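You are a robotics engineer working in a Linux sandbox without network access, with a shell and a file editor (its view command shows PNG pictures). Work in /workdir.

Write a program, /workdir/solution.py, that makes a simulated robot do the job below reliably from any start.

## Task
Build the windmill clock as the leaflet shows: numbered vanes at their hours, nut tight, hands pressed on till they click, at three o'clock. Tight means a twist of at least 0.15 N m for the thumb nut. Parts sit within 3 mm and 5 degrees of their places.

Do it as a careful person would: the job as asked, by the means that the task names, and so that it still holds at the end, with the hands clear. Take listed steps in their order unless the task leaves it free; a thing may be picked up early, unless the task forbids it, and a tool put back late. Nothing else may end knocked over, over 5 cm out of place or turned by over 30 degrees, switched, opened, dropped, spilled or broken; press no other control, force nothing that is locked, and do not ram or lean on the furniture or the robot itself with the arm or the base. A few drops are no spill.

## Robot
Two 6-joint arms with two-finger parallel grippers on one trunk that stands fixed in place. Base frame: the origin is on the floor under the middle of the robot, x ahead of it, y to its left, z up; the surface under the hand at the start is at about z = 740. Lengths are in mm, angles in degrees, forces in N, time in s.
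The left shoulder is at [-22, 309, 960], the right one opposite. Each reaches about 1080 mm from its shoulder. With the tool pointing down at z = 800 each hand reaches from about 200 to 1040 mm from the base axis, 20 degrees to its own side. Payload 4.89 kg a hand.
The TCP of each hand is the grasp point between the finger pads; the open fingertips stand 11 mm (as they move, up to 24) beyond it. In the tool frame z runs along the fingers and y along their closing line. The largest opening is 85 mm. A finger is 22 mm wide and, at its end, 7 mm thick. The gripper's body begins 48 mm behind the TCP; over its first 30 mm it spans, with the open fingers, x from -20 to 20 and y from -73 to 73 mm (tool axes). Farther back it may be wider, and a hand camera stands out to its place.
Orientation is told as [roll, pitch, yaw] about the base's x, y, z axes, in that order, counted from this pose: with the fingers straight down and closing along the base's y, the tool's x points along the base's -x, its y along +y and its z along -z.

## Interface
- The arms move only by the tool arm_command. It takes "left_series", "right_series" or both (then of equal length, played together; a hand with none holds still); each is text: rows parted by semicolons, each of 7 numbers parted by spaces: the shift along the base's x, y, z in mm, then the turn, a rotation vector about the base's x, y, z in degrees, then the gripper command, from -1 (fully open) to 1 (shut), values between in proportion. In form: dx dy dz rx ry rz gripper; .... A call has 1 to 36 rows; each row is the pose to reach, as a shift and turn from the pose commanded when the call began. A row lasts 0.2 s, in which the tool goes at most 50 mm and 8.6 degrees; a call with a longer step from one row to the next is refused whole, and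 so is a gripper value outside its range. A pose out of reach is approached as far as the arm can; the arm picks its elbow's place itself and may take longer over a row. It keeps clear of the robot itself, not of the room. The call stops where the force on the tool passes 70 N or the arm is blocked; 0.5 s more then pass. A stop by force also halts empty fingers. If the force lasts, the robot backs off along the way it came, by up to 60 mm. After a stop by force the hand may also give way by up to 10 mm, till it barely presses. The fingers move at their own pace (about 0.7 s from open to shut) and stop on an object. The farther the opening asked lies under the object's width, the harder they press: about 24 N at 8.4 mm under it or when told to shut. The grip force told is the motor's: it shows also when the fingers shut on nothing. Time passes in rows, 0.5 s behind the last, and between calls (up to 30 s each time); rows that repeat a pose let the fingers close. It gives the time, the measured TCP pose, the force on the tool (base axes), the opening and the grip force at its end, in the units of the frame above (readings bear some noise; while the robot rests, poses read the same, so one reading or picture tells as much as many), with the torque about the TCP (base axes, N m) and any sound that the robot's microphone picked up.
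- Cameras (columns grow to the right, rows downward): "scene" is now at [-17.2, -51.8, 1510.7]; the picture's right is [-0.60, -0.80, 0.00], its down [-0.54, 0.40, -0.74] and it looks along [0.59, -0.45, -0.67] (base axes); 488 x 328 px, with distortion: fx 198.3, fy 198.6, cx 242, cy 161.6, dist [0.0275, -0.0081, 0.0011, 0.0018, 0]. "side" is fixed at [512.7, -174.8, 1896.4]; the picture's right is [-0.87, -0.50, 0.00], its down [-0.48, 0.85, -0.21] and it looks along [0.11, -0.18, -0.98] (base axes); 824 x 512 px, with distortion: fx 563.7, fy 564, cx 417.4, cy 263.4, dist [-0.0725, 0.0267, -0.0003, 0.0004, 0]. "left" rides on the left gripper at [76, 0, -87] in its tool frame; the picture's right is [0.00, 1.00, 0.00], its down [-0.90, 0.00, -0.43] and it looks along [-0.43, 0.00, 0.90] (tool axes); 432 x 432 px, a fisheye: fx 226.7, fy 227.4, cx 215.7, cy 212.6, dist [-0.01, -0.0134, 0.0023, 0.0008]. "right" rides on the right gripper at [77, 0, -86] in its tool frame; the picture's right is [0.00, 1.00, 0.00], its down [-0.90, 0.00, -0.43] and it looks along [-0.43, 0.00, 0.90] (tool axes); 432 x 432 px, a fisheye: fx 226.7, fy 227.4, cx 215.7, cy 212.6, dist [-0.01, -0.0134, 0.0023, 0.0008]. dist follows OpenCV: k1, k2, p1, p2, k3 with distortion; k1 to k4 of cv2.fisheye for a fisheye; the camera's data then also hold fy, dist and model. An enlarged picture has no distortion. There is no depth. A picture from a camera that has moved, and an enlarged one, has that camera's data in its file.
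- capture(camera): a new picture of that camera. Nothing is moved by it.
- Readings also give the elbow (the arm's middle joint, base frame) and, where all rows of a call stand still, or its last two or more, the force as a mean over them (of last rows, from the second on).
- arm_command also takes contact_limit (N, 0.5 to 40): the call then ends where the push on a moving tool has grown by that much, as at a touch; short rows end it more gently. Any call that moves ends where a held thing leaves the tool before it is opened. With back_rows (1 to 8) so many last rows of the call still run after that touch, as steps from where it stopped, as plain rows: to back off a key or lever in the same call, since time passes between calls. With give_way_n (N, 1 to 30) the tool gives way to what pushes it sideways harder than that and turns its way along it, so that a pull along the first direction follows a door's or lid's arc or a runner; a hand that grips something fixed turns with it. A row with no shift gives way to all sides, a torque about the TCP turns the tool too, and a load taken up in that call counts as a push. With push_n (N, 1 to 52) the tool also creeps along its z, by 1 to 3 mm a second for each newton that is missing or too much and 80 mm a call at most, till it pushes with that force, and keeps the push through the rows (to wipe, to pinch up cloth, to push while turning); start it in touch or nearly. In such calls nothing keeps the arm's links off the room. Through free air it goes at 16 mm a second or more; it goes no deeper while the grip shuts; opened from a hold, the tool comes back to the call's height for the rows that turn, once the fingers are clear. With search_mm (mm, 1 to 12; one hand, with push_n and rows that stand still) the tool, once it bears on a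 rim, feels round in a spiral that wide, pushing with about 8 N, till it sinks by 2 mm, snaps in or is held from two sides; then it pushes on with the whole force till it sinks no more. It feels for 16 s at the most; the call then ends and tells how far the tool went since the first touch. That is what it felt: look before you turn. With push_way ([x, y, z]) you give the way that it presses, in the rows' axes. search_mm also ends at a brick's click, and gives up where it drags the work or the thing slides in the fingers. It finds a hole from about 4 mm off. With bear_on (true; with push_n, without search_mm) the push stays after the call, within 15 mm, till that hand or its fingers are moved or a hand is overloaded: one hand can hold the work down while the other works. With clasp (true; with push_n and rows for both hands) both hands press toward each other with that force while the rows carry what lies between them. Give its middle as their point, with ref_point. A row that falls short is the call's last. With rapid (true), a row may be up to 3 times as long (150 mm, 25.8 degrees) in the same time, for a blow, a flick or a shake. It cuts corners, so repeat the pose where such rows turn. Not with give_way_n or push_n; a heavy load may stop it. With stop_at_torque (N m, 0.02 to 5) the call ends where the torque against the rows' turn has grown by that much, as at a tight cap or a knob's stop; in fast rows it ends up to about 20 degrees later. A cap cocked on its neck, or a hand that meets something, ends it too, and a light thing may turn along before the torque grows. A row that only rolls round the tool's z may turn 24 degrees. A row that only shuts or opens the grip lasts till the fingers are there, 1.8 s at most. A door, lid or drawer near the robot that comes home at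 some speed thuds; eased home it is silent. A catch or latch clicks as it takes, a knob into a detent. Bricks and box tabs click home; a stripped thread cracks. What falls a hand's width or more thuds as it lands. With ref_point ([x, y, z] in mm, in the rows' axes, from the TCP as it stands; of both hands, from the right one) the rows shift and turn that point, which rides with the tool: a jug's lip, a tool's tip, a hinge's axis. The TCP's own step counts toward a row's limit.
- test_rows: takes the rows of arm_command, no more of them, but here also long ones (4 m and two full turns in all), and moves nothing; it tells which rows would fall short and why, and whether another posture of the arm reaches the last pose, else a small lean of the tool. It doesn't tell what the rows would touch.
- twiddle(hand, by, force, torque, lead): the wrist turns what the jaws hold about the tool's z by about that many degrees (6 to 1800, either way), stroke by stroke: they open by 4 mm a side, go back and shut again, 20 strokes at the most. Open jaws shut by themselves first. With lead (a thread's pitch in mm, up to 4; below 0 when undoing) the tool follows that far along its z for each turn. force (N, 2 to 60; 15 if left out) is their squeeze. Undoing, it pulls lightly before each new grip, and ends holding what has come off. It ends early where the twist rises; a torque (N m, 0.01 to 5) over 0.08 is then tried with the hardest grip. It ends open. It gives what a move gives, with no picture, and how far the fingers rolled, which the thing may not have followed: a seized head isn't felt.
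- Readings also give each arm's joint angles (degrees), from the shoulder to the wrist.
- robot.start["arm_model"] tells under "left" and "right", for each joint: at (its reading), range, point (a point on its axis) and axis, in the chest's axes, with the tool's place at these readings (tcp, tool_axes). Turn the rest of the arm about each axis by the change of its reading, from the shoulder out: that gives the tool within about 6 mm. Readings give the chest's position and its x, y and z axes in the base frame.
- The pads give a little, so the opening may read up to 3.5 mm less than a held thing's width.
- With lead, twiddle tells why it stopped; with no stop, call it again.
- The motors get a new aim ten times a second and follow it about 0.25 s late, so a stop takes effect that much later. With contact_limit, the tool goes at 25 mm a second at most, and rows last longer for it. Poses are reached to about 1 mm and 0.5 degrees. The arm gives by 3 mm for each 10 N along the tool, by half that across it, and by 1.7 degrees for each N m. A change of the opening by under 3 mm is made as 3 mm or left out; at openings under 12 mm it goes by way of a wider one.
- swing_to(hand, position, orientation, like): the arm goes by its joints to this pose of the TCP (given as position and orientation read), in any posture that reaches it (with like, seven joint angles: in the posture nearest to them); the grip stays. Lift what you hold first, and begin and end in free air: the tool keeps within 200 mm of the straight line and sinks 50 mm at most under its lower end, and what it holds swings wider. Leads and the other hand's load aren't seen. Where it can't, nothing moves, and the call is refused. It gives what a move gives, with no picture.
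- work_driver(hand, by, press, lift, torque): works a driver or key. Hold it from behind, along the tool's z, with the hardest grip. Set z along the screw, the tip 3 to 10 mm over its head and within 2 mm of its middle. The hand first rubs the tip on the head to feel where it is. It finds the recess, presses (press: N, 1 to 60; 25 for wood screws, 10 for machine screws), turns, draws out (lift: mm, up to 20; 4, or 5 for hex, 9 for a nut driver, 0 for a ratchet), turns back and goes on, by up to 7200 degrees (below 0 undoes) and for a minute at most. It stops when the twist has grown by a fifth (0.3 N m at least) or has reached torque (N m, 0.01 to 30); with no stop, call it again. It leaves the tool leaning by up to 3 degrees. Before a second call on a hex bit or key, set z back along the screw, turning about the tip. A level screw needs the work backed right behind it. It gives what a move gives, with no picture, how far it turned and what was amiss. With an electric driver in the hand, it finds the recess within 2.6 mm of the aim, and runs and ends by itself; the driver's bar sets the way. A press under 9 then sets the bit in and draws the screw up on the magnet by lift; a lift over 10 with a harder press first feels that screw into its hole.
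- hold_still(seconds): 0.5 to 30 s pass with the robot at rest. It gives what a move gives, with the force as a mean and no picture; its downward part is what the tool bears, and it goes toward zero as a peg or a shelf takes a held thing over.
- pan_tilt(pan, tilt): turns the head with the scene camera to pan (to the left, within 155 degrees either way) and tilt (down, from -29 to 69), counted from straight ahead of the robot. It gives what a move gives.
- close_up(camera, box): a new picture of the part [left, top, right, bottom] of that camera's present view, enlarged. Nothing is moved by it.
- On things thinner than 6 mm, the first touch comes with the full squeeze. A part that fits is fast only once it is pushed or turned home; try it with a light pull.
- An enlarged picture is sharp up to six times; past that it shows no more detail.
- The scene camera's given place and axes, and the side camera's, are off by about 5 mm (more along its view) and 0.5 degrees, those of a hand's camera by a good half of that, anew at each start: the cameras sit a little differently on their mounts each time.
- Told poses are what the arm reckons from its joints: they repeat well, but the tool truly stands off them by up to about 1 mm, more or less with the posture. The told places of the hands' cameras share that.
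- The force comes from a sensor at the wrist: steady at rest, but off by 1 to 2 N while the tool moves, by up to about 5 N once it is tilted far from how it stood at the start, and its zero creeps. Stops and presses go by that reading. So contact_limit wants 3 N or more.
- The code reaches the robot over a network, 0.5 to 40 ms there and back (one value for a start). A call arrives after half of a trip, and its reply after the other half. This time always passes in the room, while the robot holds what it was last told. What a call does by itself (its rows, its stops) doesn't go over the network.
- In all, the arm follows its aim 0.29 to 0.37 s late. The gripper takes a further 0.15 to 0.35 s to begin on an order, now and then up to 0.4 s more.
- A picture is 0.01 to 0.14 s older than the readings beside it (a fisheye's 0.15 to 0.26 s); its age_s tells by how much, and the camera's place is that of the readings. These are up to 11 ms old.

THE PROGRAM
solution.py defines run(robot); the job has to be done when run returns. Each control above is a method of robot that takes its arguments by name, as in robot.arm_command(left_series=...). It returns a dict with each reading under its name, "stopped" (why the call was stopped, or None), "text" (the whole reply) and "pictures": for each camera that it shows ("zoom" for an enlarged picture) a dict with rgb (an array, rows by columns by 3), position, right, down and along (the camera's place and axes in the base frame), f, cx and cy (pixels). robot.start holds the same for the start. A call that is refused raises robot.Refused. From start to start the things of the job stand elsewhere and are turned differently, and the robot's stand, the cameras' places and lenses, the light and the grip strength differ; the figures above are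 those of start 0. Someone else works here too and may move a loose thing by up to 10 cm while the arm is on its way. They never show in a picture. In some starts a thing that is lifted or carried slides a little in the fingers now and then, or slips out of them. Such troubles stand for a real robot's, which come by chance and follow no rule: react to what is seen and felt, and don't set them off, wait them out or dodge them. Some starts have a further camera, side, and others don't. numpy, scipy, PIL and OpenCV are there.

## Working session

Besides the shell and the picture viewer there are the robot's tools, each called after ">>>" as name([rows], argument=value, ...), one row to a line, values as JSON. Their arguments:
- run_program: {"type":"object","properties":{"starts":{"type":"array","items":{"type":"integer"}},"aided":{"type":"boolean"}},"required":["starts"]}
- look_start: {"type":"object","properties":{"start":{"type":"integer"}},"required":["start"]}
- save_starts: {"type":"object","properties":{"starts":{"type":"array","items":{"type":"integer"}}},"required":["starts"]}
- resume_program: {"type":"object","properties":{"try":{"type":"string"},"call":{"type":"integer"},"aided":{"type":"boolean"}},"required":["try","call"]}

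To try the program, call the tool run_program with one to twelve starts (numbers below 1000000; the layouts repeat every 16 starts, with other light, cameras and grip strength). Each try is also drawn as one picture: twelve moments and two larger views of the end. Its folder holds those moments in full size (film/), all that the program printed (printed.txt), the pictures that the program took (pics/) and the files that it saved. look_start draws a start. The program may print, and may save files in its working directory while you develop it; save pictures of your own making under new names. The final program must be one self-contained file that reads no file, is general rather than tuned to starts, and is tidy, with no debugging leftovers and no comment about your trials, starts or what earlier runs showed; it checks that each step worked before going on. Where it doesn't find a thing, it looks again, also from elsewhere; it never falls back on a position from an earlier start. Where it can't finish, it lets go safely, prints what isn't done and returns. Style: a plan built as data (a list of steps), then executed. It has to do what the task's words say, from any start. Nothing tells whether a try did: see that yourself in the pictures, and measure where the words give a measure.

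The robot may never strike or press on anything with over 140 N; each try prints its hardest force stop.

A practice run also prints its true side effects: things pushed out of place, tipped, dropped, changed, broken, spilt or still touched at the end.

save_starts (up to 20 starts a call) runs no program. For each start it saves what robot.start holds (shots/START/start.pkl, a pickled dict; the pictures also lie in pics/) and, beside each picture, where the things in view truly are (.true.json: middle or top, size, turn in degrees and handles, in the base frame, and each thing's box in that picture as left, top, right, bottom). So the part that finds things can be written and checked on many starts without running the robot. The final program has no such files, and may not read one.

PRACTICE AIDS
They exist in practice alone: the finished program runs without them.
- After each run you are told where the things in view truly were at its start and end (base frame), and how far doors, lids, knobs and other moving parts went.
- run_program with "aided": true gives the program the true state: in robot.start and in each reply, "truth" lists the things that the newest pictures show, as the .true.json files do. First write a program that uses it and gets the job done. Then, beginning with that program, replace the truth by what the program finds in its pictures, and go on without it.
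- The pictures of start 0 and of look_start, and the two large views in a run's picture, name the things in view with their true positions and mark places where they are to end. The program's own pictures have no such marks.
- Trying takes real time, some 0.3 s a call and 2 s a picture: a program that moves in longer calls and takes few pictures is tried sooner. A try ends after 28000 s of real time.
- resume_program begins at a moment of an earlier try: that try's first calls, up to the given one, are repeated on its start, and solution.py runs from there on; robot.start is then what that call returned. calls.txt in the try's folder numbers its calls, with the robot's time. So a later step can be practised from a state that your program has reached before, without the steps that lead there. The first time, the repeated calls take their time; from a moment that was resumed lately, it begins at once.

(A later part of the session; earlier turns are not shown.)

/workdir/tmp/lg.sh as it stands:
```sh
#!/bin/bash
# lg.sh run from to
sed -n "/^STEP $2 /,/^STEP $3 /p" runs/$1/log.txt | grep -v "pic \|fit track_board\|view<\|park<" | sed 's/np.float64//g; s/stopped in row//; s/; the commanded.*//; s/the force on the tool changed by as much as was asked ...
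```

>>> run_program(starts=[336,352,368,384,400,346,322,326,323,325,329,331])

```text
start 336: the program ran to its end; ended at 784 s after 488 calls; force stops 0; side effects: none; picture: runs/055_start336/film.png
truly, at the start (base frame, mm): plain vane middle [439.0, -551.0, 753.0], turned -135.0 degrees; plain vane middle [743.0, -247.0, 753.0], turned -135.0 degrees; number three vane middle [902.0, -314.0, 754.0], turned 45.0 degrees; plain vane middle [345.0, -645.0, 753.0], turned -135.0 degrees; plain vane middle [789.0, -201.0, 753.0], turned 45.0 degrees; number six vane middle [392.0, -598.0, 754.0], turned 45.0 degrees; plain vane middle [934.0, -92.0, 753.0], turned 149.0 degrees; plain vane middle [856.0, -360.0, 753.0], turned -135.0 degrees; number nine vane middle [836.0, -154.0, 754.0], turned -135.0 degrees; plain vane middle [949.0, -267.0, 753.0], turned -135.0 degrees; plain vane middle [1027.0, -177.0, 749.0], turned -135.0 degrees; hub cover middle [562.0, -712.0, 757.0], turned 20.0 degrees; thumb nut middle [311.0, -713.0, 754.0], turned 162.0 degrees; hour hand middle [440.0, -744.0, 754.0], turned -45.0 degrees; minute hand middle [351.0, -794.0, 754.0], turned 93.0 degrees
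truly, at the end (base frame, mm): plain vane middle [677.0, -550.0, 773.0], turned -165.0 degrees; plain vane middle [564.0, -484.0, 773.0], turned 105.0 degrees; number three vane middle [587.0, -525.0, 774.0], turned 135.0 degrees; plain vane middle [742.0, -438.0, 773.0], turned -75.0 degrees; plain vane middle [564.0, -436.0, 773.0], turned 75.0 degrees; number six vane middle [588.0, -395.0, 774.0], turned 45.0 degrees; plain vane middle [677.0, -372.0, 773.0], turned -15.0 degrees; plain vane middle [629.0, -549.0, 773.0], turned 165.0 degrees; number nine vane middle [718.0, -396.0, 774.0], turned -45.0 degrees; plain vane middle [630.0, -372.0, 773.0], turned 15.0 degrees; plain vane middle [741.0, -485.0, 773.0], turned -105.0 degrees; hub cover middle [653.0, -461.0, 786.0], turned 34.0 degrees; thumb nut middle [653.0, -461.0, 799.0], turned 145.0 degrees; hour hand middle [630.0, -483.0, 811.0], turned -135.0 degrees; minute hand middle [688.0, -496.0, 822.0], turned -135.0 degrees; clock frame middle [665.0, -473.0, 787.0], turned -135.0 degrees
set vane (VI at 6): the VI slipped out of the fingers
The nut is tight: it bore 0.22 N m.
reached step 22 of 22 calls 488 t 784.5 real 1603

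start 352: the program ran to its end; ended at 778 s after 461 calls; force stops 0; side effects: none; picture: runs/055_start352/film.png
truly, at the start (base frame, mm): plain vane middle [439.0, -551.0, 753.0], turned -135.0 degrees; plain vane middle [743.0, -247.0, 753.0], turned -135.0 degrees; number three vane middle [902.0, -314.0, 754.0], turned 45.0 degrees; plain vane middle [345.0, -645.0, 753.0], turned -135.0 degrees; plain vane middle [789.0, -201.0, 753.0], turned 45.0 degrees; number six vane middle [392.0, -598.0, 754.0], turned 45.0 degrees; plain vane middle [934.0, -92.0, 753.0], turned 149.0 degrees; plain vane middle [856.0, -360.0, 753.0], turned -135.0 degrees; number nine vane middle [836.0, -154.0, 754.0], turned -135.0 degrees; plain vane middle [949.0, -267.0, 753.0], turned -135.0 degrees; plain vane middle [1027.0, -177.0, 749.0], turned -135.0 degrees; hub cover middle [562.0, -712.0, 757.0], turned 20.0 degrees; thumb nut middle [311.0, -713.0, 754.0], turned 162.0 degrees; hour hand middle [440.0, -744.0, 754.0], turned -45.0 degrees; minute hand middle [351.0, -794.0, 754.0], turned 93.0 degrees
truly, at the end (base frame, mm): plain vane middle [675.0, -549.0, 773.0], turned -165.0 degrees; plain vane middle [562.0, -484.0, 773.0], turned 105.0 degrees; number three vane middle [586.0, -525.0, 774.0], turned 135.0 degrees; plain vane middle [675.0, -371.0, 773.0], turned -15.0 degrees; plain vane middle [562.0, -436.0, 773.0], turned 75.0 degrees; number six vane middle [586.0, -395.0, 774.0], turned 45.0 degrees; plain vane middle [740.0, -435.0, 773.0], turned -75.0 degrees; plain vane middle [628.0, -549.0, 773.0], turned 165.0 degrees; number nine vane middle [716.0, -395.0, 774.0], turned -45.0 degrees; plain vane middle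 [627.0, -371.0, 773.0], turned 15.0 degrees; plain vane middle [740.0, -483.0, 773.0], turned -105.0 degrees; hub cover middle [651.0, -460.0, 786.0], turned 15.0 degrees; thumb nut middle [651.0, -460.0, 799.0], turned 144.0 degrees; hour hand middle [628.0, -483.0, 811.0], turned -135.0 degrees; minute hand middle [686.0, -495.0, 822.0], turned -135.0 degrees; clock frame middle [663.0, -472.0, 787.0], turned -135.0 degrees
The nut is tight: it bore 0.27 N m.
reached step 22 of 22 calls 461 t 777.8 real 1539

start 368: the program ran to its end; ended at 773 s after 466 calls; force stops 0; side effects: none; picture: runs/055_start368/film.png
truly, at the start (base frame, mm): plain vane middle [439.0, -551.0, 753.0], turned -135.0 degrees; plain vane middle [743.0, -247.0, 753.0], turned -135.0 degrees; number three vane middle [902.0, -314.0, 754.0], turned 45.0 degrees; plain vane middle [345.0, -645.0, 753.0], turned -135.0 degrees; plain vane middle [789.0, -201.0, 753.0], turned 45.0 degrees; number six vane middle [392.0, -598.0, 754.0], turned 45.0 degrees; plain vane middle [934.0, -92.0, 753.0], turned 149.0 degrees; plain vane middle [856.0, -360.0, 753.0], turned -135.0 degrees; number nine vane middle [836.0, -154.0, 754.0], turned -135.0 degrees; plain vane middle [949.0, -267.0, 753.0], turned -135.0 degrees; plain vane middle [1027.0, -177.0, 749.0], turned -135.0 degrees; hub cover middle [562.0, -712.0, 757.0], turned 20.0 degrees; thumb nut middle [311.0, -713.0, 754.0], turned 162.0 degrees; hour hand middle [440.0, -744.0, 754.0], turned -45.0 degrees; minute hand middle [351.0, -794.0, 754.0], turned 93.0 degrees
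truly, at the end (base frame, mm): plain vane middle [670.0, -547.0, 773.0], turned -166.0 degrees; plain vane middle [558.0, -481.0, 773.0], turned 104.0 degrees; number three vane middle [581.0, -523.0, 774.0], turned 134.0 degrees; plain vane middle [672.0, -370.0, 773.0], turned -16.0 degrees; plain vane middle [558.0, -433.0, 773.0], turned 74.0 degrees; number six vane middle [582.0, -393.0, 774.0], turned 44.0 degrees; plain vane middle [736.0, -435.0, 773.0], turned -75.0 degrees; plain vane middle [623.0, -547.0, 773.0], turned 165.0 degrees; number nine vane middle [713.0, -394.0, 774.0], turned -46.0 degrees; plain vane middle [624.0, -369.0, 773.0], turned 14.0 degrees; plain vane middle [736.0, -483.0, 773.0], turned -105.0 degrees; hub cover middle [647.0, -458.0, 786.0], turned 14.0 degrees; thumb nut middle [647.0, -458.0, 799.0], turned 143.0 degrees; hour hand middle [624.0, -481.0, 811.0], turned -135.0 degrees; minute hand middle [682.0, -494.0, 822.0], turned -135.0 degrees; clock frame middle [659.0, -470.0, 787.0], turned -136.0 degrees
The nut is tight: it bore 0.26 N m.
reached step 22 of 22 calls 466 t 773.5 real 1528

start 384: the program ran to its end; ended at 821 s after 506 calls; force stops 0; side effects: none; picture: runs/055_start384/film.png
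truly, at the start (base frame, mm): plain vane middle [439.0, -551.0, 753.0], turned -135.0 degrees; plain vane middle [743.0, -247.0, 753.0], turned -135.0 degrees; number three vane middle [902.0, -314.0, 754.0], turned 45.0 degrees; plain vane middle [345.0, -645.0, 753.0], turned -135.0 degrees; plain vane middle [789.0, -201.0, 753.0], turned 45.0 degrees; number six vane middle [392.0, -598.0, 754.0], turned 45.0 degrees; plain vane middle [934.0, -92.0, 753.0], turned 149.0 degrees; plain vane middle [856.0, -360.0, 753.0], turned -135.0 degrees; number nine vane middle [836.0, -154.0, 754.0], turned -135.0 degrees; plain vane middle [949.0, -267.0, 753.0], turned -135.0 degrees; plain vane middle [1027.0, -177.0, 749.0], turned -135.0 degrees; hub cover middle [562.0, -712.0, 757.0], turned 20.0 degrees; thumb nut middle [311.0, -713.0, 754.0], turned 162.0 degrees; hour hand middle [440.0, -744.0, 754.0], turned -45.0 degrees; minute hand middle [351.0, -794.0, 754.0], turned 93.0 degrees
truly, at the end (base frame, mm): plain vane middle [672.0, -550.0, 773.0], turned -166.0 degrees; plain vane middle [560.0, -482.0, 773.0], turned 104.0 degrees; number three vane middle [584.0, -524.0, 774.0], turned 134.0 degrees; plain vane middle [676.0, -371.0, 773.0], turned -16.0 degrees; plain vane middle [561.0, -434.0, 773.0], turned 74.0 degrees; number six vane middle [586.0, -393.0, 774.0], turned 44.0 degrees; plain vane middle [740.0, -437.0, 773.0], turned -76.0 degrees; plain vane middle [625.0, -549.0, 773.0], turned 164.0 degrees; number nine vane middle [717.0, -396.0, 774.0], turned -46.0 degrees; plain vane middle [628.0, -370.0, 773.0], turned 14.0 degrees; plain vane middle [739.0, -485.0, 773.0], turned -106.0 degrees; hub cover middle [650.0, -460.0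, 786.0], turned 13.0 degrees; thumb nut middle [650.0, -460.0, 799.0], turned 142.0 degrees; hour hand middle [627.0, -482.0, 811.0], turned -136.0 degrees; minute hand middle [685.0, -495.0, 822.0], turned -135.0 degrees; clock frame middle [662.0, -472.0, 787.0], turned -136.0 degrees
The nut is tight: it bore 0.29 N m.
reached step 22 of 22 calls 506 t 820.6 real 1627

start 400: the program ran to its end; ended at 883 s after 545 calls; force stops 0; side effects: none; picture: runs/055_start400/film.png
truly, at the start (base frame, mm): plain vane middle [439.0, -551.0, 753.0], turned -135.0 degrees; plain vane middle [743.0, -247.0, 753.0], turned -135.0 degrees; number three vane middle [902.0, -314.0, 754.0], turned 45.0 degrees; plain vane middle [345.0, -645.0, 753.0], turned -135.0 degrees; plain vane middle [789.0, -201.0, 753.0], turned 45.0 degrees; number six vane middle [392.0, -598.0, 754.0], turned 45.0 degrees; plain vane middle [934.0, -92.0, 753.0], turned 149.0 degrees; plain vane middle [856.0, -360.0, 753.0], turned -135.0 degrees; number nine vane middle [836.0, -154.0, 754.0], turned -135.0 degrees; plain vane middle [949.0, -267.0, 753.0], turned -135.0 degrees; plain vane middle [1027.0, -177.0, 749.0], turned -135.0 degrees; hub cover middle [562.0, -712.0, 757.0], turned 20.0 degrees; thumb nut middle [311.0, -713.0, 754.0], turned 162.0 degrees; hour hand middle [440.0, -744.0, 754.0], turned -45.0 degrees; minute hand middle [351.0, -794.0, 754.0], turned 93.0 degrees
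truly, at the end (base frame, mm): plain vane middle [678.0, -544.0, 773.0], turned -164.0 degrees; plain vane middle [742.0, -431.0, 773.0], turned -74.0 degrees; number three vane middle [589.0, -521.0, 774.0], turned 135.0 degrees; plain vane middle [565.0, -480.0, 773.0], turned 105.0 degrees; plain vane middle [564.0, -432.0, 773.0], turned 76.0 degrees; number six vane middle [588.0, -390.0, 774.0], turned 45.0 degrees; plain vane middle [677.0, -366.0, 773.0], turned -15.0 degrees; plain vane middle [630.0, -544.0, 773.0], turned 165.0 degrees; number nine vane middle [718.0, -390.0, 774.0], turned -45.0 degrees; plain vane middle [629.0, -367.0, 773.0], turned 15.0 degrees; plain vane middle [742.0, -479.0, 773.0], turned -105.0 degrees; hub cover middle [653.0, -455.0, 786.0], turned 15.0 degrees; thumb nut middle [653.0, -456.0, 799.0], turned 143.0 degrees; hour hand middle [631.0, -479.0, 811.0], turned -134.0 degrees; minute hand middle [689.0, -490.0, 822.0], turned -134.0 degrees; clock frame middle [665.0, -468.0, 787.0], turned -135.0 degrees
set vane (plain at 4): the fingers did not get hold of the plain
The nut is tight: it bore 0.27 N m.
reached step 22 of 22 calls 545 t 882.8 real 1648

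start 346: the program ran to its end; ended at 815 s after 492 calls; force stops 0; side effects: none; picture: runs/055_start346/film.png
truly, at the start (base frame, mm): plain vane middle [439.0, -551.0, 753.0], turned -135.0 degrees; plain vane middle [743.0, -247.0, 753.0], turned -135.0 degrees; number three vane middle [902.0, -314.0, 754.0], turned 45.0 degrees; plain vane middle [345.0, -645.0, 753.0], turned -135.0 degrees; plain vane middle [789.0, -201.0, 753.0], turned 45.0 degrees; number six vane middle [392.0, -598.0, 754.0], turned 45.0 degrees; plain vane middle [895.0, -58.0, 752.0], turned 64.0 degrees; plain vane middle [856.0, -360.0, 753.0], turned -135.0 degrees; number nine vane middle [836.0, -154.0, 754.0], turned -135.0 degrees; plain vane middle [949.0, -267.0, 753.0], turned -135.0 degrees; plain vane middle [974.0, -144.0, 753.0], turned -40.0 degrees; hub cover middle [534.0, -696.0, 757.0], turned -135.0 degrees; thumb nut middle [251.0, -702.0, 752.0], turned -14.0 degrees; hour hand middle [440.0, -744.0, 754.0], turned -45.0 degrees; minute hand middle [415.0, -781.0, 754.0], turned 45.0 degrees
truly, at the end (base frame, mm): plain vane middle [677.0, -367.0, 773.0], turned -15.0 degrees; plain vane middle [630.0, -545.0, 773.0], turned 165.0 degrees; number three vane middle [589.0, -521.0, 774.0], turned 135.0 degrees; plain vane middle [564.0, -480.0, 773.0], turned 106.0 degrees; plain vane middle [564.0, -433.0, 773.0], turned 75.0 degrees; number six vane middle [588.0, -391.0, 774.0], turned 45.0 degrees; plain vane middle [742.0, -432.0, 773.0], turned -75.0 degrees; plain vane middle [678.0, -545.0, 773.0], turned -165.0 degrees; number nine vane middle [718.0, -390.0, 774.0], turned -45.0 degrees; plain vane middle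 [629.0, -367.0, 773.0], turned 15.0 degrees; plain vane middle [743.0, -479.0, 773.0], turned -105.0 degrees; hub cover middle [653.0, -456.0, 786.0], turned -130.0 degrees; thumb nut middle [653.0, -456.0, 799.0], turned -8.0 degrees; hour hand middle [631.0, -480.0, 811.0], turned -134.0 degrees; minute hand middle [689.0, -491.0, 822.0], turned -134.0 degrees; clock frame middle [665.0, -468.0, 787.0], turned -135.0 degrees
set vane (III at 3): the III does not sit on its place
set vane (III at 3): the III slipped out of the fingers
The nut is tight: it bore 0.32 N m.
reached step 22 of 22 calls 492 t 815.3 real 1561

start 322: the program ran to its end; ended at 956 s after 592 calls; force stops 0; side effects: none; picture: runs/055_start322/film.png
truly, at the start (base frame, mm): plain vane middle [700.0, -180.0, 753.0], turned -90.0 degrees; plain vane middle [700.0, 250.0, 753.0], turned -90.0 degrees; number three vane middle [860.0, 316.0, 754.0], turned 90.0 degrees; plain vane middle [700.0, -312.0, 753.0], turned -90.0 degrees; plain vane middle [700.0, 316.0, 753.0], turned 90.0 degrees; number six vane middle [700.0, -246.0, 754.0], turned 90.0 degrees; plain vane middle [700.0, 448.0, 753.0], turned 90.0 degrees; plain vane middle [860.0, 250.0, 753.0], turned -90.0 degrees; number nine vane middle [700.0, 382.0, 754.0], turned -90.0 degrees; plain vane middle [860.0, 382.0, 753.0], turned -90.0 degrees; plain vane middle [970.0, 510.0, 748.0], turned -159.0 degrees; hub cover middle [844.0, -214.0, 757.0], turned -179.0 degrees; thumb nut middle [699.0, -411.0, 754.0], turned 28.0 degrees; hour hand middle [838.0, -315.0, 754.0], turned 0.0 degrees; minute hand middle [894.0, -428.0, 745.0], turned -95.0 degrees; clock frame middle [802.0, 35.0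, 787.0], turned -90.0 degrees
truly, at the end (base frame, mm): plain vane middle [738.0, -43.0, 773.0], turned 150.0 degrees; plain vane middle [830.0, -43.0, 773.0], turned -150.0 degrees; number three vane middle [784.0, -56.0, 774.0], turned -180.0 degrees; plain vane middle [831.0, 116.0, 773.0], turned -30.0 degrees; plain vane middle [704.0, -9.0, 773.0], turned 120.0 degrees; number six vane middle [692.0, 36.0, 774.0], turned 90.0 degrees; plain vane middle [704.0, 82.0, 773.0], turned 60.0 degrees; plain vane middle [864.0, -10.0, 773.0], turned -120.0 degrees; number nine vane middle [785.0, 129.0, 774.0], turned 0.0 degrees; plain vane middle [738.0, 116.0, 773.0], turned 30.0 degrees; plain vane middle [864.0, 82.0, 773.0], turned -60.0 degrees; hub cover middle [785.0, 36.0, 786.0], turned -107.0 degrees; thumb nut middle [785.0, 36.0, 799.0], turned 8.0 degrees; hour hand middle [785.0, 4.0, 811.0], turned -90.0 degrees; minute hand middle [834.0, 37.0, 822.0], turned -90.0 degrees
set vane (plain at 1): the fingers did not get hold of the plain
set cover (cover at 12): the cover slipped out of the fingers
set cover (cover at 12): not on their seats: III at 3, plain at 2
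The nut is tight: it bore 0.30 N m.
reached step 22 of 22 calls 592 t 956.3 real 1820

start 326: the program ran to its end; ended at 1090 s after 592 calls; force stops 0; side effects: none; picture: runs/055_start326/film.png
truly, at the start (base frame, mm): plain vane middle [704.0, -195.0, 753.0], turned -91.0 degrees; plain vane middle [750.0, 200.0, 753.0], turned -90.0 degrees; number three vane middle [910.0, 266.0, 754.0], turned 90.0 degrees; plain vane middle [750.0, -362.0, 753.0], turned -90.0 degrees; plain vane middle [750.0, 266.0, 753.0], turned 90.0 degrees; number six vane middle [750.0, -296.0, 754.0], turned 90.0 degrees; plain vane middle [757.0, 455.0, 751.0], turned -151.0 degrees; plain vane middle [910.0, 200.0, 753.0], turned -90.0 degrees; number nine vane middle [750.0, 332.0, 754.0], turned -90.0 degrees; plain vane middle [910.0, 332.0, 753.0], turned -90.0 degrees; plain vane middle [995.0, 450.0, 751.0], turned -123.0 degrees; hub cover middle [920.0, -265.0, 757.0], turned -90.0 degrees; thumb nut middle [769.0, -446.0, 754.0], turned 103.0 degrees; hour hand middle [888.0, -365.0, 754.0], turned 0.0 degrees; minute hand middle [901.0, -473.0, 745.0], turned -88.0 degrees; clock frame middle [852.0, -15.0, 787.0], turned -90.0 degrees
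truly, at the end (base frame, mm): plain vane middle [886.0, -60.0, 773.0], turned -120.0 degrees; plain vane middle [760.0, -94.0, 773.0], turned 150.0 degrees; number three vane middle [806.0, -106.0, 774.0], turned -180.0 degrees; plain vane middle [853.0, -94.0, 773.0], turned -149.0 degrees; plain vane middle [726.0, 31.0, 773.0], turned 61.0 degrees; number six vane middle [714.0, -15.0, 774.0], turned 90.0 degrees; plain vane middle [852.0, 65.0, 773.0], turned -29.0 degrees; plain vane middle [726.0, -61.0, 773.0], turned 120.0 degrees; number nine vane middle [806.0, 78.0, 774.0], turned 1.0 degrees; plain vane middle [760.0, 65.0, 773.0], turned 31.0 degrees; plain vane middle [886.0, 32.0, 773.0], turned -60.0 degrees; hub cover middle [806.0, -14.0, 786.0], turned -105.0 degrees; thumb nut middle [806.0, -14.0, 799.0], turned 69.0 degrees; hour hand middle [806.0, -47.0, 811.0], turned -90.0 degrees; minute hand middle [901.0, -473.0, 745.0], turned -88.0 degrees
set vane (VI at 6): the VI slipped out of the fingers
The nut is tight: it bore 0.27 N m.
press hand (minute hand at 12): the minute hand is not seen well enough to be grasped
press hand (minute hand at 12): the minute hand is not seen well enough to be grasped
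press hand (minute hand at 12): the minute hand is not seen well enough to be grasped
press hand (minute hand at 12): the minute hand is not seen well enough to be grasped
press hand (minute hand at 12): the minute hand is not seen well enough to be grasped
press hand (minute hand at 12): the minute hand is not seen well enough to be grasped
press hand (minute hand at 12): the minute hand is not seen well enough to be grasped
reached step 19 of 22 calls 592 t 1089.6 real 1855

start 323: the program ran to its end; ended at 737 s after 454 calls; force stops 0; side effects: none; picture: runs/055_start323/film.png
truly, at the start (base frame, mm): plain vane middle [750.0, -230.0, 753.0], turned -90.0 degrees; plain vane middle [750.0, 200.0, 753.0], turned -90.0 degrees; number three vane middle [910.0, 266.0, 754.0], turned 90.0 degrees; plain vane middle [750.0, -362.0, 753.0], turned -90.0 degrees; plain vane middle [750.0, 266.0, 753.0], turned 90.0 degrees; number six vane middle [750.0, -296.0, 754.0], turned 90.0 degrees; plain vane middle [738.0, 439.0, 753.0], turned -123.0 degrees; plain vane middle [910.0, 200.0, 753.0], turned -90.0 degrees; number nine vane middle [750.0, 332.0, 754.0], turned -90.0 degrees; plain vane middle [910.0, 332.0, 753.0], turned -90.0 degrees; plain vane middle [910.0, 398.0, 753.0], turned 90.0 degrees; hub cover middle [920.0, -265.0, 757.0], turned -90.0 degrees; thumb nut middle [745.0, -430.0, 754.0], turned -90.0 degrees; hour hand middle [888.0, -365.0, 754.0], turned 0.0 degrees; minute hand middle [904.0, -449.0, 754.0], turned -91.0 degrees; clock frame middle [852.0, -15.0, 787.0], turned -90.0 degrees
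truly, at the end (base frame, mm): plain vane middle [915.0, -61.0, 773.0], turned -120.0 degrees; plain vane middle [788.0, -94.0, 773.0], turned 150.0 degrees; number three vane middle [834.0, -107.0, 774.0], turned 180.0 degrees; plain vane middle [881.0, -95.0, 773.0], turned -150.0 degrees; plain vane middle [755.0, 32.0, 773.0], turned 60.0 degrees; number six vane middle [742.0, -14.0, 774.0], turned 90.0 degrees; plain vane middle [915.0, 31.0, 773.0], turned -60.0 degrees; plain vane middle [755.0, -60.0, 773.0], turned 120.0 degrees; number nine vane middle [835.0, 78.0, 774.0], turned 0.0 degrees; plain vane middle [788.0, 65.0, 773.0], turned 30.0 degrees; plain vane middle [881.0, 65.0, 773.0], turned -30.0 degrees; hub cover middle [834.0, -15.0, 786.0], turned -66.0 degrees; thumb nut middle [835.0, -15.0, 799.0], turned -110.0 degrees; hour hand middle [835.0, -47.0, 811.0], turned -90.0 degrees; minute hand middle [884.0, -14.0, 822.0], turned -89.0 degrees
The nut is tight: it bore 0.28 N m.
reached step 22 of 22 calls 454 t 737.0 real 1508

start 325: the program ran to its end; ended at 1042 s after 743 calls; force stops 0; side effects: none; picture: runs/055_start325/film.png
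truly, at the start (base frame, mm): plain vane middle [750.0, -180.0, 753.0], turned -90.0 degrees; plain vane middle [750.0, 250.0, 753.0], turned -90.0 degrees; number three vane middle [910.0, 316.0, 754.0], turned 90.0 degrees; plain vane middle [750.0, -312.0, 753.0], turned -90.0 degrees; plain vane middle [750.0, 316.0, 753.0], turned 90.0 degrees; number six vane middle [750.0, -246.0, 754.0], turned 90.0 degrees; plain vane middle [689.0, 483.0, 754.0], turned -6.0 degrees; plain vane middle [910.0, 250.0, 753.0], turned -90.0 degrees; number nine vane middle [750.0, 382.0, 754.0], turned -90.0 degrees; plain vane middle [910.0, 382.0, 753.0], turned -90.0 degrees; plain vane middle [910.0, 448.0, 753.0], turned 90.0 degrees; hub cover middle [920.0, -215.0, 757.0], turned -90.0 degrees; thumb nut middle [726.0, -386.0, 754.0], turned -176.0 degrees; hour hand middle [888.0, -315.0, 754.0], turned 0.0 degrees; minute hand middle [834.0, -452.0, 745.0], turned 108.0 degrees; clock frame middle [852.0, 35.0, 787.0], turned -90.0 degrees
truly, at the end (base frame, mm): plain vane middle [914.0, -12.0, 773.0], turned -120.0 degrees; plain vane middle [881.0, -45.0, 773.0], turned -150.0 degrees; number three vane middle [834.0, -57.0, 774.0], turned -180.0 degrees; plain vane middle [915.0, 80.0, 773.0], turned -60.0 degrees; plain vane middle [754.0, -11.0, 773.0], turned 120.0 degrees; number six vane middle [743.0, 35.0, 774.0], turned 90.0 degrees; plain vane middle [881.0, 114.0, 773.0], turned -30.0 degrees; plain vane middle [788.0, -45.0, 773.0], turned 149.0 degrees; number nine vane middle [835.0, 127.0, 774.0], turned 0.0 degrees; plain vane middle [789.0, 115.0, 773.0], turned 30.0 degrees; plain vane middle [754.0, 81.0, 773.0], turned 60.0 degrees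; hub cover middle [835.0, 35.0, 786.0], turned -66.0 degrees; thumb nut middle [834.0, 35.0, 799.0], turned 160.0 degrees; hour hand middle [834.0, 2.0, 811.0], turned -90.0 degrees; minute hand middle [884.0, 39.0, 822.0], turned -85.0 degrees
start nut (nut at 12): the nut slipped out of the fingers
The nut is tight: it bore 0.25 N m.
check parts: not on their seats: minute hand at 12
check parts: not on their seats: minute hand at 12
check parts: not on their seats: minute hand at 12
check parts: not on their seats: minute hand at 12
check parts: not on their seats: minute hand at 12
check parts: not on their seats: minute hand at 12
check parts: not on their seats: minute hand at 12
reached step 21 of 22 calls 743 t 1041.7 real 1953

start 329: the program ran to its end; ended at 786 s after 478 calls; force stops 0; side effects: none; picture: runs/055_start329/film.png
truly, at the start (base frame, mm): plain vane middle [750.0, -180.0, 753.0], turned -90.0 degrees; plain vane middle [750.0, 250.0, 753.0], turned -90.0 degrees; number three vane middle [910.0, 316.0, 754.0], turned 90.0 degrees; plain vane middle [750.0, -312.0, 753.0], turned -90.0 degrees; plain vane middle [750.0, 316.0, 753.0], turned 90.0 degrees; number six vane middle [750.0, -246.0, 754.0], turned 90.0 degrees; plain vane middle [745.0, 487.0, 753.0], turned -128.0 degrees; plain vane middle [910.0, 250.0, 753.0], turned -90.0 degrees; number nine vane middle [750.0, 382.0, 754.0], turned -90.0 degrees; plain vane middle [910.0, 382.0, 753.0], turned -90.0 degrees; plain vane middle [952.0, 480.0, 753.0], turned 135.0 degrees; hub cover middle [949.0, -206.0, 757.0], turned -2.0 degrees; thumb nut middle [794.0, -380.0, 754.0], turned 117.0 degrees; hour hand middle [914.0, -314.0, 754.0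], turned 22.0 degrees; minute hand middle [851.0, -465.0, 750.0], turned 170.0 degrees; clock frame middle [852.0, 35.0, 787.0], turned -90.0 degrees
truly, at the end (base frame, mm): plain vane middle [916.0, -11.0, 773.0], turned -120.0 degrees; plain vane middle [882.0, -45.0, 773.0], turned -149.0 degrees; number three vane middle [835.0, -57.0, 774.0], turned -180.0 degrees; plain vane middle [915.0, 81.0, 773.0], turned -60.0 degrees; plain vane middle [755.0, -11.0, 773.0], turned 120.0 degrees; number six vane middle [743.0, 35.0, 774.0], turned 90.0 degrees; plain vane middle [756.0, 81.0, 773.0], turned 60.0 degrees; plain vane middle [789.0, -45.0, 773.0], turned 149.0 degrees; number nine vane middle [836.0, 128.0, 774.0], turned 0.0 degrees; plain vane middle [789.0, 115.0, 773.0], turned 30.0 degrees; plain vane middle [882.0, 115.0, 773.0], turned -30.0 degrees; hub cover middle [835.0, 36.0, 786.0], turned -8.0 degrees; thumb nut middle [836.0, 35.0, 799.0], turned 99.0 degrees; hour hand middle [836.0, 3.0, 811.0], turned -90.0 degrees; minute hand middle [885.0, 35.0, 822.0], turned -90.0 degrees
The nut is tight: it bore 0.26 N m.
reached step 22 of 22 calls 478 t 785.6 real 1533

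start 331: the program ran to its end; ended at 746 s after 453 calls; force stops 0; side effects: none; picture: runs/055_start331/film.png
truly, at the start (base frame, mm): plain vane middle [700.0, -230.0, 753.0], turned -90.0 degrees; plain vane middle [700.0, 200.0, 753.0], turned -90.0 degrees; number three vane middle [860.0, 266.0, 754.0], turned 90.0 degrees; plain vane middle [700.0, -362.0, 753.0], turned -90.0 degrees; plain vane middle [700.0, 266.0, 753.0], turned 90.0 degrees; number six vane middle [700.0, -296.0, 754.0], turned 90.0 degrees; plain vane middle [680.0, 442.0, 752.0], turned 91.0 degrees; plain vane middle [860.0, 200.0, 753.0], turned -90.0 degrees; number nine vane middle [700.0, 332.0, 754.0], turned -90.0 degrees; plain vane middle [860.0, 332.0, 753.0], turned -90.0 degrees; plain vane middle [952.0, 410.0, 753.0], turned 84.0 degrees; hub cover middle [870.0, -265.0, 757.0], turned -90.0 degrees; thumb nut middle [714.0, -457.0, 754.0], turned 116.0 degrees; hour hand middle [838.0, -365.0, 754.0], turned 0.0 degrees; minute hand middle [849.0, -492.0, 745.0], turned -99.0 degrees; clock frame middle [802.0, -15.0, 787.0], turned -90.0 degrees
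truly, at the end (base frame, mm): plain vane middle [866.0, -60.0, 773.0], turned -120.0 degrees; plain vane middle [832.0, -94.0, 773.0], turned -150.0 degrees; number three vane middle [785.0, -105.0, 774.0], turned 180.0 degrees; plain vane middle [739.0, -94.0, 773.0], turned 150.0 degrees; plain vane middle [706.0, 32.0, 773.0], turned 60.0 degrees; number six vane middle [694.0, -14.0, 774.0], turned 90.0 degrees; plain vane middle [865.0, 32.0, 773.0], turned -60.0 degrees; plain vane middle [705.0, -60.0, 773.0], turned 120.0 degrees; number nine vane middle [786.0, 78.0, 774.0], turned 0.0 degrees; plain vane middle [739.0, 66.0, 773.0], turned 30.0 degrees; plain vane middle [832.0, 66.0, 773.0], turned -30.0 degrees; hub cover middle [785.0, -14.0, 786.0], turned -65.0 degrees; thumb nut middle [786.0, -14.0, 799.0], turned 100.0 degrees; hour hand middle [786.0, -46.0, 811.0], turned -89.0 degrees; minute hand middle [835.0, -13.0, 822.0], turned -90.0 degrees
The nut is tight: it bore 0.26 N m.
reached step 22 of 22 calls 453 t 746.1 real 1480
```

```bash
cd /workdir; tmp/lg.sh 055_start326 19 20 200 | head -70
```

```text
STEP 19 press hand (minute hand at 12) call 447
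  == choose (('minute hand', 12), '[848.7 -468.8 748.8 | yaw 1.5 lean 1.4]', 'right', '[0.0 2.5 28.0 | yaw 90.0 lean 6.0]', 9.3, 18, 34, np.True_)
#448 t754/1486 arm_ r approach<take  (848.8 -463.5 822.3) (-0.4 -4.5 -87.9) w 34.4 F (-0.3 0.1 -0.1) Mz 0.01  
  == examine ('minute hand', '[850.8 -474.7 740.0 | yaw 1.7 lean 0.0]', (0.72), '(2.1 -5.8 -8.8 -1.3 -0.4 0.2)')
  == choose None
  == examine ('minute hand', '[851.2 -475.9 749.0 | yaw 2.0 lean 0.0]', (0.66), '(0.4 -1.2 9.0 0.0 0.0 0.3)')
  == choose (('minute hand', 12), '[851.2 -475.9 749.0 | yaw 2.0 lean 0.0]', 'right', '[0.0 2.5 28.0 | yaw 90.0 lean 6.0]', 9.3, 18, 34, np.True_)
  == choose (('minute hand', 12), '[851.2 -475.9 749.0 | yaw 2.0 lean 0.0]', 'right', '[0.0 2.5 28.0 | yaw 90.0 lean 6.0]', 9.3, 18, 34, np.True_)
#454 t768/1503 arm_ r approach<take  (851.0 -468.7 821.6) (0.0 -6.1 -87.3) w 34.4 F (-0.3 -0.2 0.3) Mz 0.01  
  == examine ('minute hand', '[850.8 -473.9 741.1 | yaw 1.4 lean 0.7]', (0.68), '(-0.4 2.0 -7.9 0.4 0.5 -0.7)')
  == choose None
  == examine ('minute hand', '[851.4 -475.8 749.0 | yaw 2.0 lean 0.0]', (0.67), '(0.7 -1.9 7.9 -0.4 -0.5 0.6)')
  == choose (('minute hand', 12), '[851.4 -475.8 749.0 | yaw 2.0 lean 0.0]', 'right', '[0.0 2.5 28.0 | yaw 90.0 lean 6.0]', 9.3, 18, 34, np.True_)
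  == choose (('minute hand', 12), '[851.4 -475.8 749.0 | yaw 2.0 lean 0.0]', 'right', '[0.0 2.5 28.0 | yaw 90.0 lean 6.0]', 9.3, 18, 34, np.True_)
#460 t783/1523 arm_ r approach<take  (851.0 -468.4 822.1) (0.0 -6.0 -87.4) w 34.4 F (-0.4 -0.3 0.2) Mz 0.01  
  == examine ('minute hand', '[850.9 -474.0 741.0 | yaw 1.5 lean 0.6]', (0.68), '(-0.5 1.7 -8.0 0.5 0.3 -0.5)')
  == choose None
  == examine ('minute hand', '[851.1 -475.9 751.3 | yaw 2.2 lean 6.6]', (0.67), '(0.1 -1.8 10.3 1.9 5.9 0.6)')
  == choose (('minute hand', 12), '[851.1 -475.9 751.3 | yaw 2.2 lean 6.6]', 'right', '[-1.9 3.2 28.4 | yaw 120.0 lean 9.0]', 10.2, 18, 34, np.True_)
PRINT press hand (minute hand at 12): the minute hand is not seen well enough to be grasped
  == find_wheel [804.9 -14.6 749.0 | yaw 0.5 lean 0.0]
STEP 19 press hand (minute hand at 12) call 468
  == choose (('minute hand', 12), '[851.1 -475.9 751.3 | yaw 2.2 lean 6.6]', 'right', '[-1.9 3.2 28.4 | yaw 120.0 lean 9.0]', 10.2, 18, 34, np.True_)
#469 t804/1547 arm_ r approach<take  (853.3 -469.8 825.7) (-4.1 -3.8 -57.1) w 34.4 F (-0.6 -0.2 0.2) Mz 0.02  
  == examine ('minute hand', '[850.8 -474.6 740.0 | yaw 1.7 lean 0.0]', (0.69), '(-0.3 1.2 -11.3 -2.4 -6.2 -0.3)')
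  == choose None
  == examine ('minute hand', '[851.9 -476.1 749.0 | yaw 1.9 lean 0.0]', (0.67), '(1.1 -1.5 9.0 -0.0 0.0 0.2)')
  == choose (('minute hand', 12), '[851.9 -476.1 749.0 | yaw 1.9 lean 0.0]', 'right', '[-1.3 2.2 28.0 | yaw 120.0 lean 6.0]', 9.3, 18, 34, np.True_)
  == choose (('minute hand', 12), '[851.9 -476.1 749.0 | yaw 1.9 lean 0.0]', 'right', '[-1.3 2.2 28.0 | yaw 120.0 lean 6.0]', 9.3, 18, 34, np.True_)
#475 t819/1564 arm_ r approach<take  (848.0 -470.1 822.5) (0.0 -6.0 -57.3) w 34.4 F (-0.3 0.2 0.2) Mz 0.0  
  == examine ('minute hand', '[850.7 -474.7 740.0 | yaw 1.8 lean 0.0]', (0.71), '(-1.2 1.4 -9.0 0.0 -0.0 -0.2)')
  == choose None
  == examine ('minute hand', '[851.7 -476.0 749.0 | yaw 2.0 lean 0.0]', (0.67), '(0.9 -1.3 9.0 -0.0 0.0 0.2)')
  == choose (('minute hand', 12), '[851.7 -476.0 749.0 | yaw 2.0 lean 0.0]', 'right', '[-1.3 2.2 28.0 | yaw 120.0 lean 6.0]', 9.3, 18, 34, np.True_)
  == choose (('minute hand', 12), '[851.7 -476.0 749.0 | yaw 2.0 lean 0.0]', 'right', '[-1.3 2.2 28.0 | yaw 120.0 lean 6.0]', 9.3, 18, 34, np.True_)
#481 t834/1579 arm_ r approach<take  (847.7 -469.8 822.1) (0.0 -5.8 -57.2) w 34.4 F (-0.7 0.1 0.4) Mz 0.01  
  == examine ('minute hand', '[850.7 -474.7 740.0 | yaw 1.8 lean 0.0]', (0.7), '(-1.0 1.3 -9.0 0.0 -0.0 -0.2)')
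  == choose None
  == examine ('minute hand', '[851.9 -476.3 749.0 | yaw 2.0 lean 0.0]', (0.67), '(1.2 -1.7 9.0 -0.0 0.0 0.3)')
  == choose (('minute hand', 12), '[851.9 -476.3 749.0 | yaw 2.0 lean 0.0]', 'right', '[-1.3 2.2 28.0 | yaw 120.0 lean 6.0]', 9.3, 18, 34, np.True_)
PRINT press hand (minute hand at 12): the minute hand is not seen well enough to be grasped
  == find_wheel [805.3 -14.6 749.0 | yaw 0.5 lean 0.0]
STEP 19 press hand (minute hand at 12) call 489
  == choose (('minute hand', 12), '[851.9 -476.3 749.0 | yaw 2.0 lean 0.0]', 'right', '[-1.3 2.2 28.0 | yaw 120.0 lean 6.0]', 9.3, 18, 34, np.True_)
#490 t854/1601 arm_ r approach<take  (847.7 -470.5 821.9) (0.0 -5.9 -57.3) w 34.4 F (-0.4 -0.4 0.5) Mz 0.01  
  == examine ('minute hand', '[850.9 -474.4 740.0 | yaw 1.8 lean 0.0]', (0.7), '(-0.9 1.9 -9.0 0.0 -0.0 -0.3)')
  == choose None
  == examine ('minute hand', '[851.7 -476.2 749.0 | yaw 2.0 lean 0.0]', (0.67), '(0.8 -1.8 9.0 -0.0 0.0 0.2)')
  == choose (('minute hand', 12), '[851.7 -476.2 749.0 | yaw 2.0 lean 0.0]', 'right', '[-1.3 2.2 28.0 | yaw 120.0 lean 6.0]', 9.3, 18, 34, np.True_)
  == choose (('minute hand', 12), '[851.7 -476.2 749.0 | yaw 2.0 lean 0.0]', 'right', '[-1.3 2.2 28.0 | yaw 120.0 lean 6.0]', 9.3, 18, 34, np.True_)
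#496 t868/1617 arm_ r approach<take  (847.8 -470.1 822.3) (0.0 -5.7 -57.3) w 34.4 F (-0.3 -0.2 0.5) Mz 0.01  
  == examine ('minute hand', '[850.7 -474.7 740.0 | yaw 1.7 lean 0.0]', (0.71), '(-1.0 1.5 -9.0 0.0 -0.0 -0.2)')
  == choose None
  == examine ('minute hand', '[851.6 -476.2 749.0 | yaw 1.9 lean 0.0]', (0.68), '(0.9 -1.4 9.0 -0.0 0.0 0.2)')
  == choose (('minute hand', 12), '[851.6 -476.2 749.0 | yaw 1.9 lean 0.0]', 'right', '[-1.3 2.2 28.0 | yaw 120.0 lean 6.0]', 9.3, 18, 34, np.True_)
  == choose (('minute hand', 12), '[851.6 -476.2 749.0 | yaw 1.9 lean 0.0]', 'right', '[-1.3 2.2 28.0 | yaw 120.0 lean 6.0]', 9.3, 18, 34, np.True_)
#502 t882/1631 arm_ r approach<take  (847.9 -470.2 821.7) (0.0 -5.8 -57.6) w 34.4 F (0.0 0.1 0.7) Mz 0.01  
  == examine ('minute hand', '[850.6 -474.6 740.0 | yaw 1.8 lean 0.0]', (0.7), '(-1.0 1.5 -9.0 0.0 -0.0 -0.2)')
  == choose None
  == examine ('minute hand', '[851.7 -476.1 749.0 | yaw 2.0 lean 0.0]', (0.68), '(1.1 -1.5 9.0 -0.0 0.0 0.2)')
  == choose (('minute hand', 12), '[851.7 -476.1 749.0 | yaw 2.0 lean 0.0]', 'right', '[-1.3 2.2 28.0 | yaw 120.0 lean 6.0]', 9.3, 18, 34, np.True_)
PRINT press hand (minute hand at 12): the minute hand is not seen well enough to be grasped
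  == find_wheel [805.3 -14.7 749.0 | yaw 0.5 lean 0.0]
STEP 19 press hand (minute hand at 12) call 510
  == choose (('minute hand', 12), '[851.7 -476.1 749.0 | yaw 2.0 lean 0.0]', 'right', '[-1.3 2.2 28.0 | yaw 120.0 lean 6.0]', 9.3, 18, 34, np.True_)
#511 t903/1653 arm_ r approach<take  (848.0 -469.8 821.8) (0.1 -6.2 -57.6) w 34.4 F (-0.4 -0.2 0.1) Mz 0.0  
  == examine ('minute hand', '[850.9 -474.8 740.0 | yaw 1.8 lean 0.0]', (0.72), '(-0.8 1.3 -9.0 0.0 -0.0 -0.2)')
  == choose None
  == examine ('minute hand', '[852.1 -476.3 749.0 | yaw 2.0 lean 0.0]', (0.67), '(1.2 -1.6 9.0 -0.0 0.0 0.2)')
  == choose (('minute hand', 12), '[852.1 -476.3 749.0 | yaw 2.0 lean 0.0]', 'right', '[-1.3 2.2 28.0 | yaw 120.0 lean 6.0]', 9.3, 18, 34, np.True_)
```

```bash
cd /workdir; tmp/lg.sh 055_start325 19 21 220 | head -90; grep "fit is_seated\|minute" runs/055_start325/log.txt | tail -8 | cut -c1-200
```

```text
STEP 19 press hand (minute hand at 12) call 495
  == choose (('minute hand', 12), '[880.6 -435.3 740.0 | yaw -161.7 lean 0.0]', 'right', '[-2.5 -4.3 28.7 | yaw -120.0 lean 12.0]', 11.1, 18, 34, np.True_)
#496 t808/1576 arm_ r approach<take  (883.3 -421.2 813.5) (-0.2 -11.8 -101.3) w 34.4 F (0.7 -0.3 -0.2) Mz -0.05  
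  == examine ('minute hand', '[880.6 -435.8 740.0 | yaw -161.8 lean 0.0]', (0.77), '(0.0 -0.5 -0.0 -0.0 0.0 -0.0)')
#499 t811/1579 arm_ r take<bring  (882.2 -425.7 793.5) (-0.1 -11.8 -101.3) w 34.4 F (0.6 -0.3 -0.2) Mz -0.02  
#500 t813/1581 arm_ r take<bring {'contact_limit': 7} (881.6 -430.7 769.8) (-0.1 -11.8 -101.3) w 34.4 F (0.3 -0.2 0.2) Mz -0.02  
#501 t814/1582 arm_ r set_opening<take  (881.6 -430.6 769.9) (-0.1 -11.8 -101.3) w 17.6 F (0.3 0.1 0.4) Mz -0.02  
#502 t819/1586 arm_ r carry<bring  (804.0 -11.2 863.0) (2.4 -9.4 45.5) w 17.6 F (-0.6 0.3 -0.2) Mz -0.01  
#503 t821/1587 arm_ r carry<bring  (796.2 30.9 861.2) (0.0 -11.5 60.6) w 17.6 F (-1.2 0.3 0.3) Mz -0.03  
     fit measure_load 264 0.55 [798.8 36.4 831.2 | yaw 0.6 lean 0.3] (0.1 1.2 -0.0 -0.0 0.0 0.4)
     fit track_wheel 5247 0.72 [798.8 35.0 749.0 | yaw -0.0 lean 0.0] (0.0 -0.4 -0.0 -0.0 -0.0 -0.0)
     fit track_wheel 5247 0.73 [799.0 35.2 748.5 | yaw -0.1 lean 0.0] (0.2 0.2 -0.5 -0.0 -0.0 -0.0)
#506 t823/1592 arm_ r line_up<bring  (796.5 29.8 861.2) (0.0 -11.5 60.1) w 17.6 F (-0.9 0.8 0.2) Mz -0.03  
     fit measure_load 264 0.59 [798.2 35.9 831.2 | yaw -0.2 lean 0.3] (-0.8 0.4 -0.0 -0.0 -0.0 -0.3)
     fit track_wheel 5247 0.73 [798.9 35.2 749.0 | yaw -0.0 lean 0.0] (0.1 0.2 -0.0 -0.0 -0.0 0.0)
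     fit track_wheel 5247 0.73 [799.0 35.3 748.7 | yaw -0.1 lean 0.0] (0.1 0.1 -0.3 -0.0 -0.0 -0.0)
#509 t827/1598 arm_ r settle<press_hand {'contact_limit': 9} (797.0 29.3 847.6) (-0.1 -11.6 60.6) w 17.6 F (-0.9 0.7 5.3) Mz -0.03  
  == settle 0.7
     fit measure_load 264 0.59 [799.4 35.4 817.7 | yaw 0.5 lean 0.2] (0.5 -0.1 -0.0 -0.0 -0.0 0.2)
     fit track_wheel 5247 0.73 [799.1 34.8 749.0 | yaw -0.0 lean 0.0] (0.2 -0.4 -0.0 -0.0 -0.0 -0.0)
     fit track_wheel 5247 0.74 [799.2 34.9 748.7 | yaw -0.1 lean 0.0] (0.1 0.1 -0.3 -0.0 -0.0 -0.0)
  == point (0.2 0.6 0.7 -0.2 0.1 0.6)
#512 t830/1606 arm_ r push_home<press_hand  (797.1 29.3 847.6) (-0.1 -11.6 60.6) w 17.6 F (-2.6 -0.3 7.7) Mz -0.01  
#513 t830/1608 arm_ r push_home<press_hand  (797.1 29.4 847.5) (-0.1 -11.7 60.6) w 17.6 F (-3.5 -0.4 11.1) Mz 0.0  
#514 t832/1611 arm_ r push_home<press_hand  (797.1 29.4 847.1) (-0.1 -11.8 60.6) w 17.3 F (-3.8 -0.4 13.9) Mz -0.02  
#515 t832/1613 arm_ r push_home<press_hand  (797.2 29.5 846.3) (-0.1 -11.9 60.6) w 17.3 F (-4.3 -0.5 16.3) Mz -0.01  
#516 t834/1616 arm_ r push_home<press_hand  (797.0 29.8 844.4) (-0.1 -11.8 60.6) w 17.3 F (-5.0 -1.1 16.9) Mz -0.03 snap 
#517 t834/1619 arm_ r push_home<press_hand  (797.0 29.9 844.4) (-0.1 -11.5 60.5) w 17.3 F (-1.0 0.6 1.0) Mz -0.04  
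#518 t836/1621 arm_ r set_opening<let_go  (797.0 29.6 844.3) (-0.1 -11.5 60.5) w 26.5 F (-0.9 0.7 0.5) Mz -0.03  
#519 t837/1622 arm_ r let_go<press_hand  (791.9 21.3 887.8) (-0.1 -11.5 60.5) w 26.5 F (-0.8 0.5 -0.3) Mz -0.03  
STEP 20 put frame back call 519
  == handle ('right', '[-134.0 -0.0 42.5 | yaw 180.0 lean 0.0]', '[834.6 34.3 749.0 | yaw -0.1 lean 0.0]')
#520 t840/1625 arm_ r slide_frame<put_frame_back  (664.5 35.1 827.8) (-0.1 0.1 0.4) w 64.4 F (0.0 0.0 0.4) Mz 0.01  
#521 t842/1627 arm_ r slide_frame<put_frame_back {'contact_limit': 7} (664.6 35.4 792.6) (0.0 0.1 0.4) w 64.4 F (-0.3 -0.1 0.5) Mz 0.01  
#522 t844/1631 arm_ r set_opening<slide_frame  (664.6 35.3 792.8) (-0.1 0.1 0.4) w 48.1 F (-0.5 -0.1 0.6) Mz 0.01  
#523 t847/1640 arm_ r slide_frame<put_frame_back {'contact_limit': 20} (699.5 35.1 793.2) (-0.1 0.2 0.3) w 48.1 F (-2.5 1.1 0.2) Mz 0.16  
#524 t848/1645 arm_ r set_opening<slide_frame  (699.9 35.1 793.2) (0.0 0.2 0.3) w 63.5 F (-1.4 0.3 0.1) Mz -0.01  
#525 t849/1645 arm_ r slide_frame<put_frame_back  (700.4 35.2 827.2) (0.0 0.2 0.3) w 63.5 F (-0.2 0.0 -0.2) Mz -0.02  
  == find_wheel [834.2 35.0 749.0 | yaw -0.2 lean 0.0]
STEP 21 check parts call 528
  == is_seated (('minute hand', 12), np.False_) cpu 0.0
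  == amiss [('minute hand', 12)] cpu 1.6
PRINT check parts: not on their seats: minute hand at 12
  == is_seated (('minute hand', 12), np.False_) cpu 0.0
  == is_seated (('minute hand', 12), np.False_) cpu 0.0
  == is_seated (('minute hand', 12), np.False_) cpu 0.0
  == amiss [('minute hand', 12)] cpu 1.7
PRINT check parts: not on their seats: minute hand at 12
```

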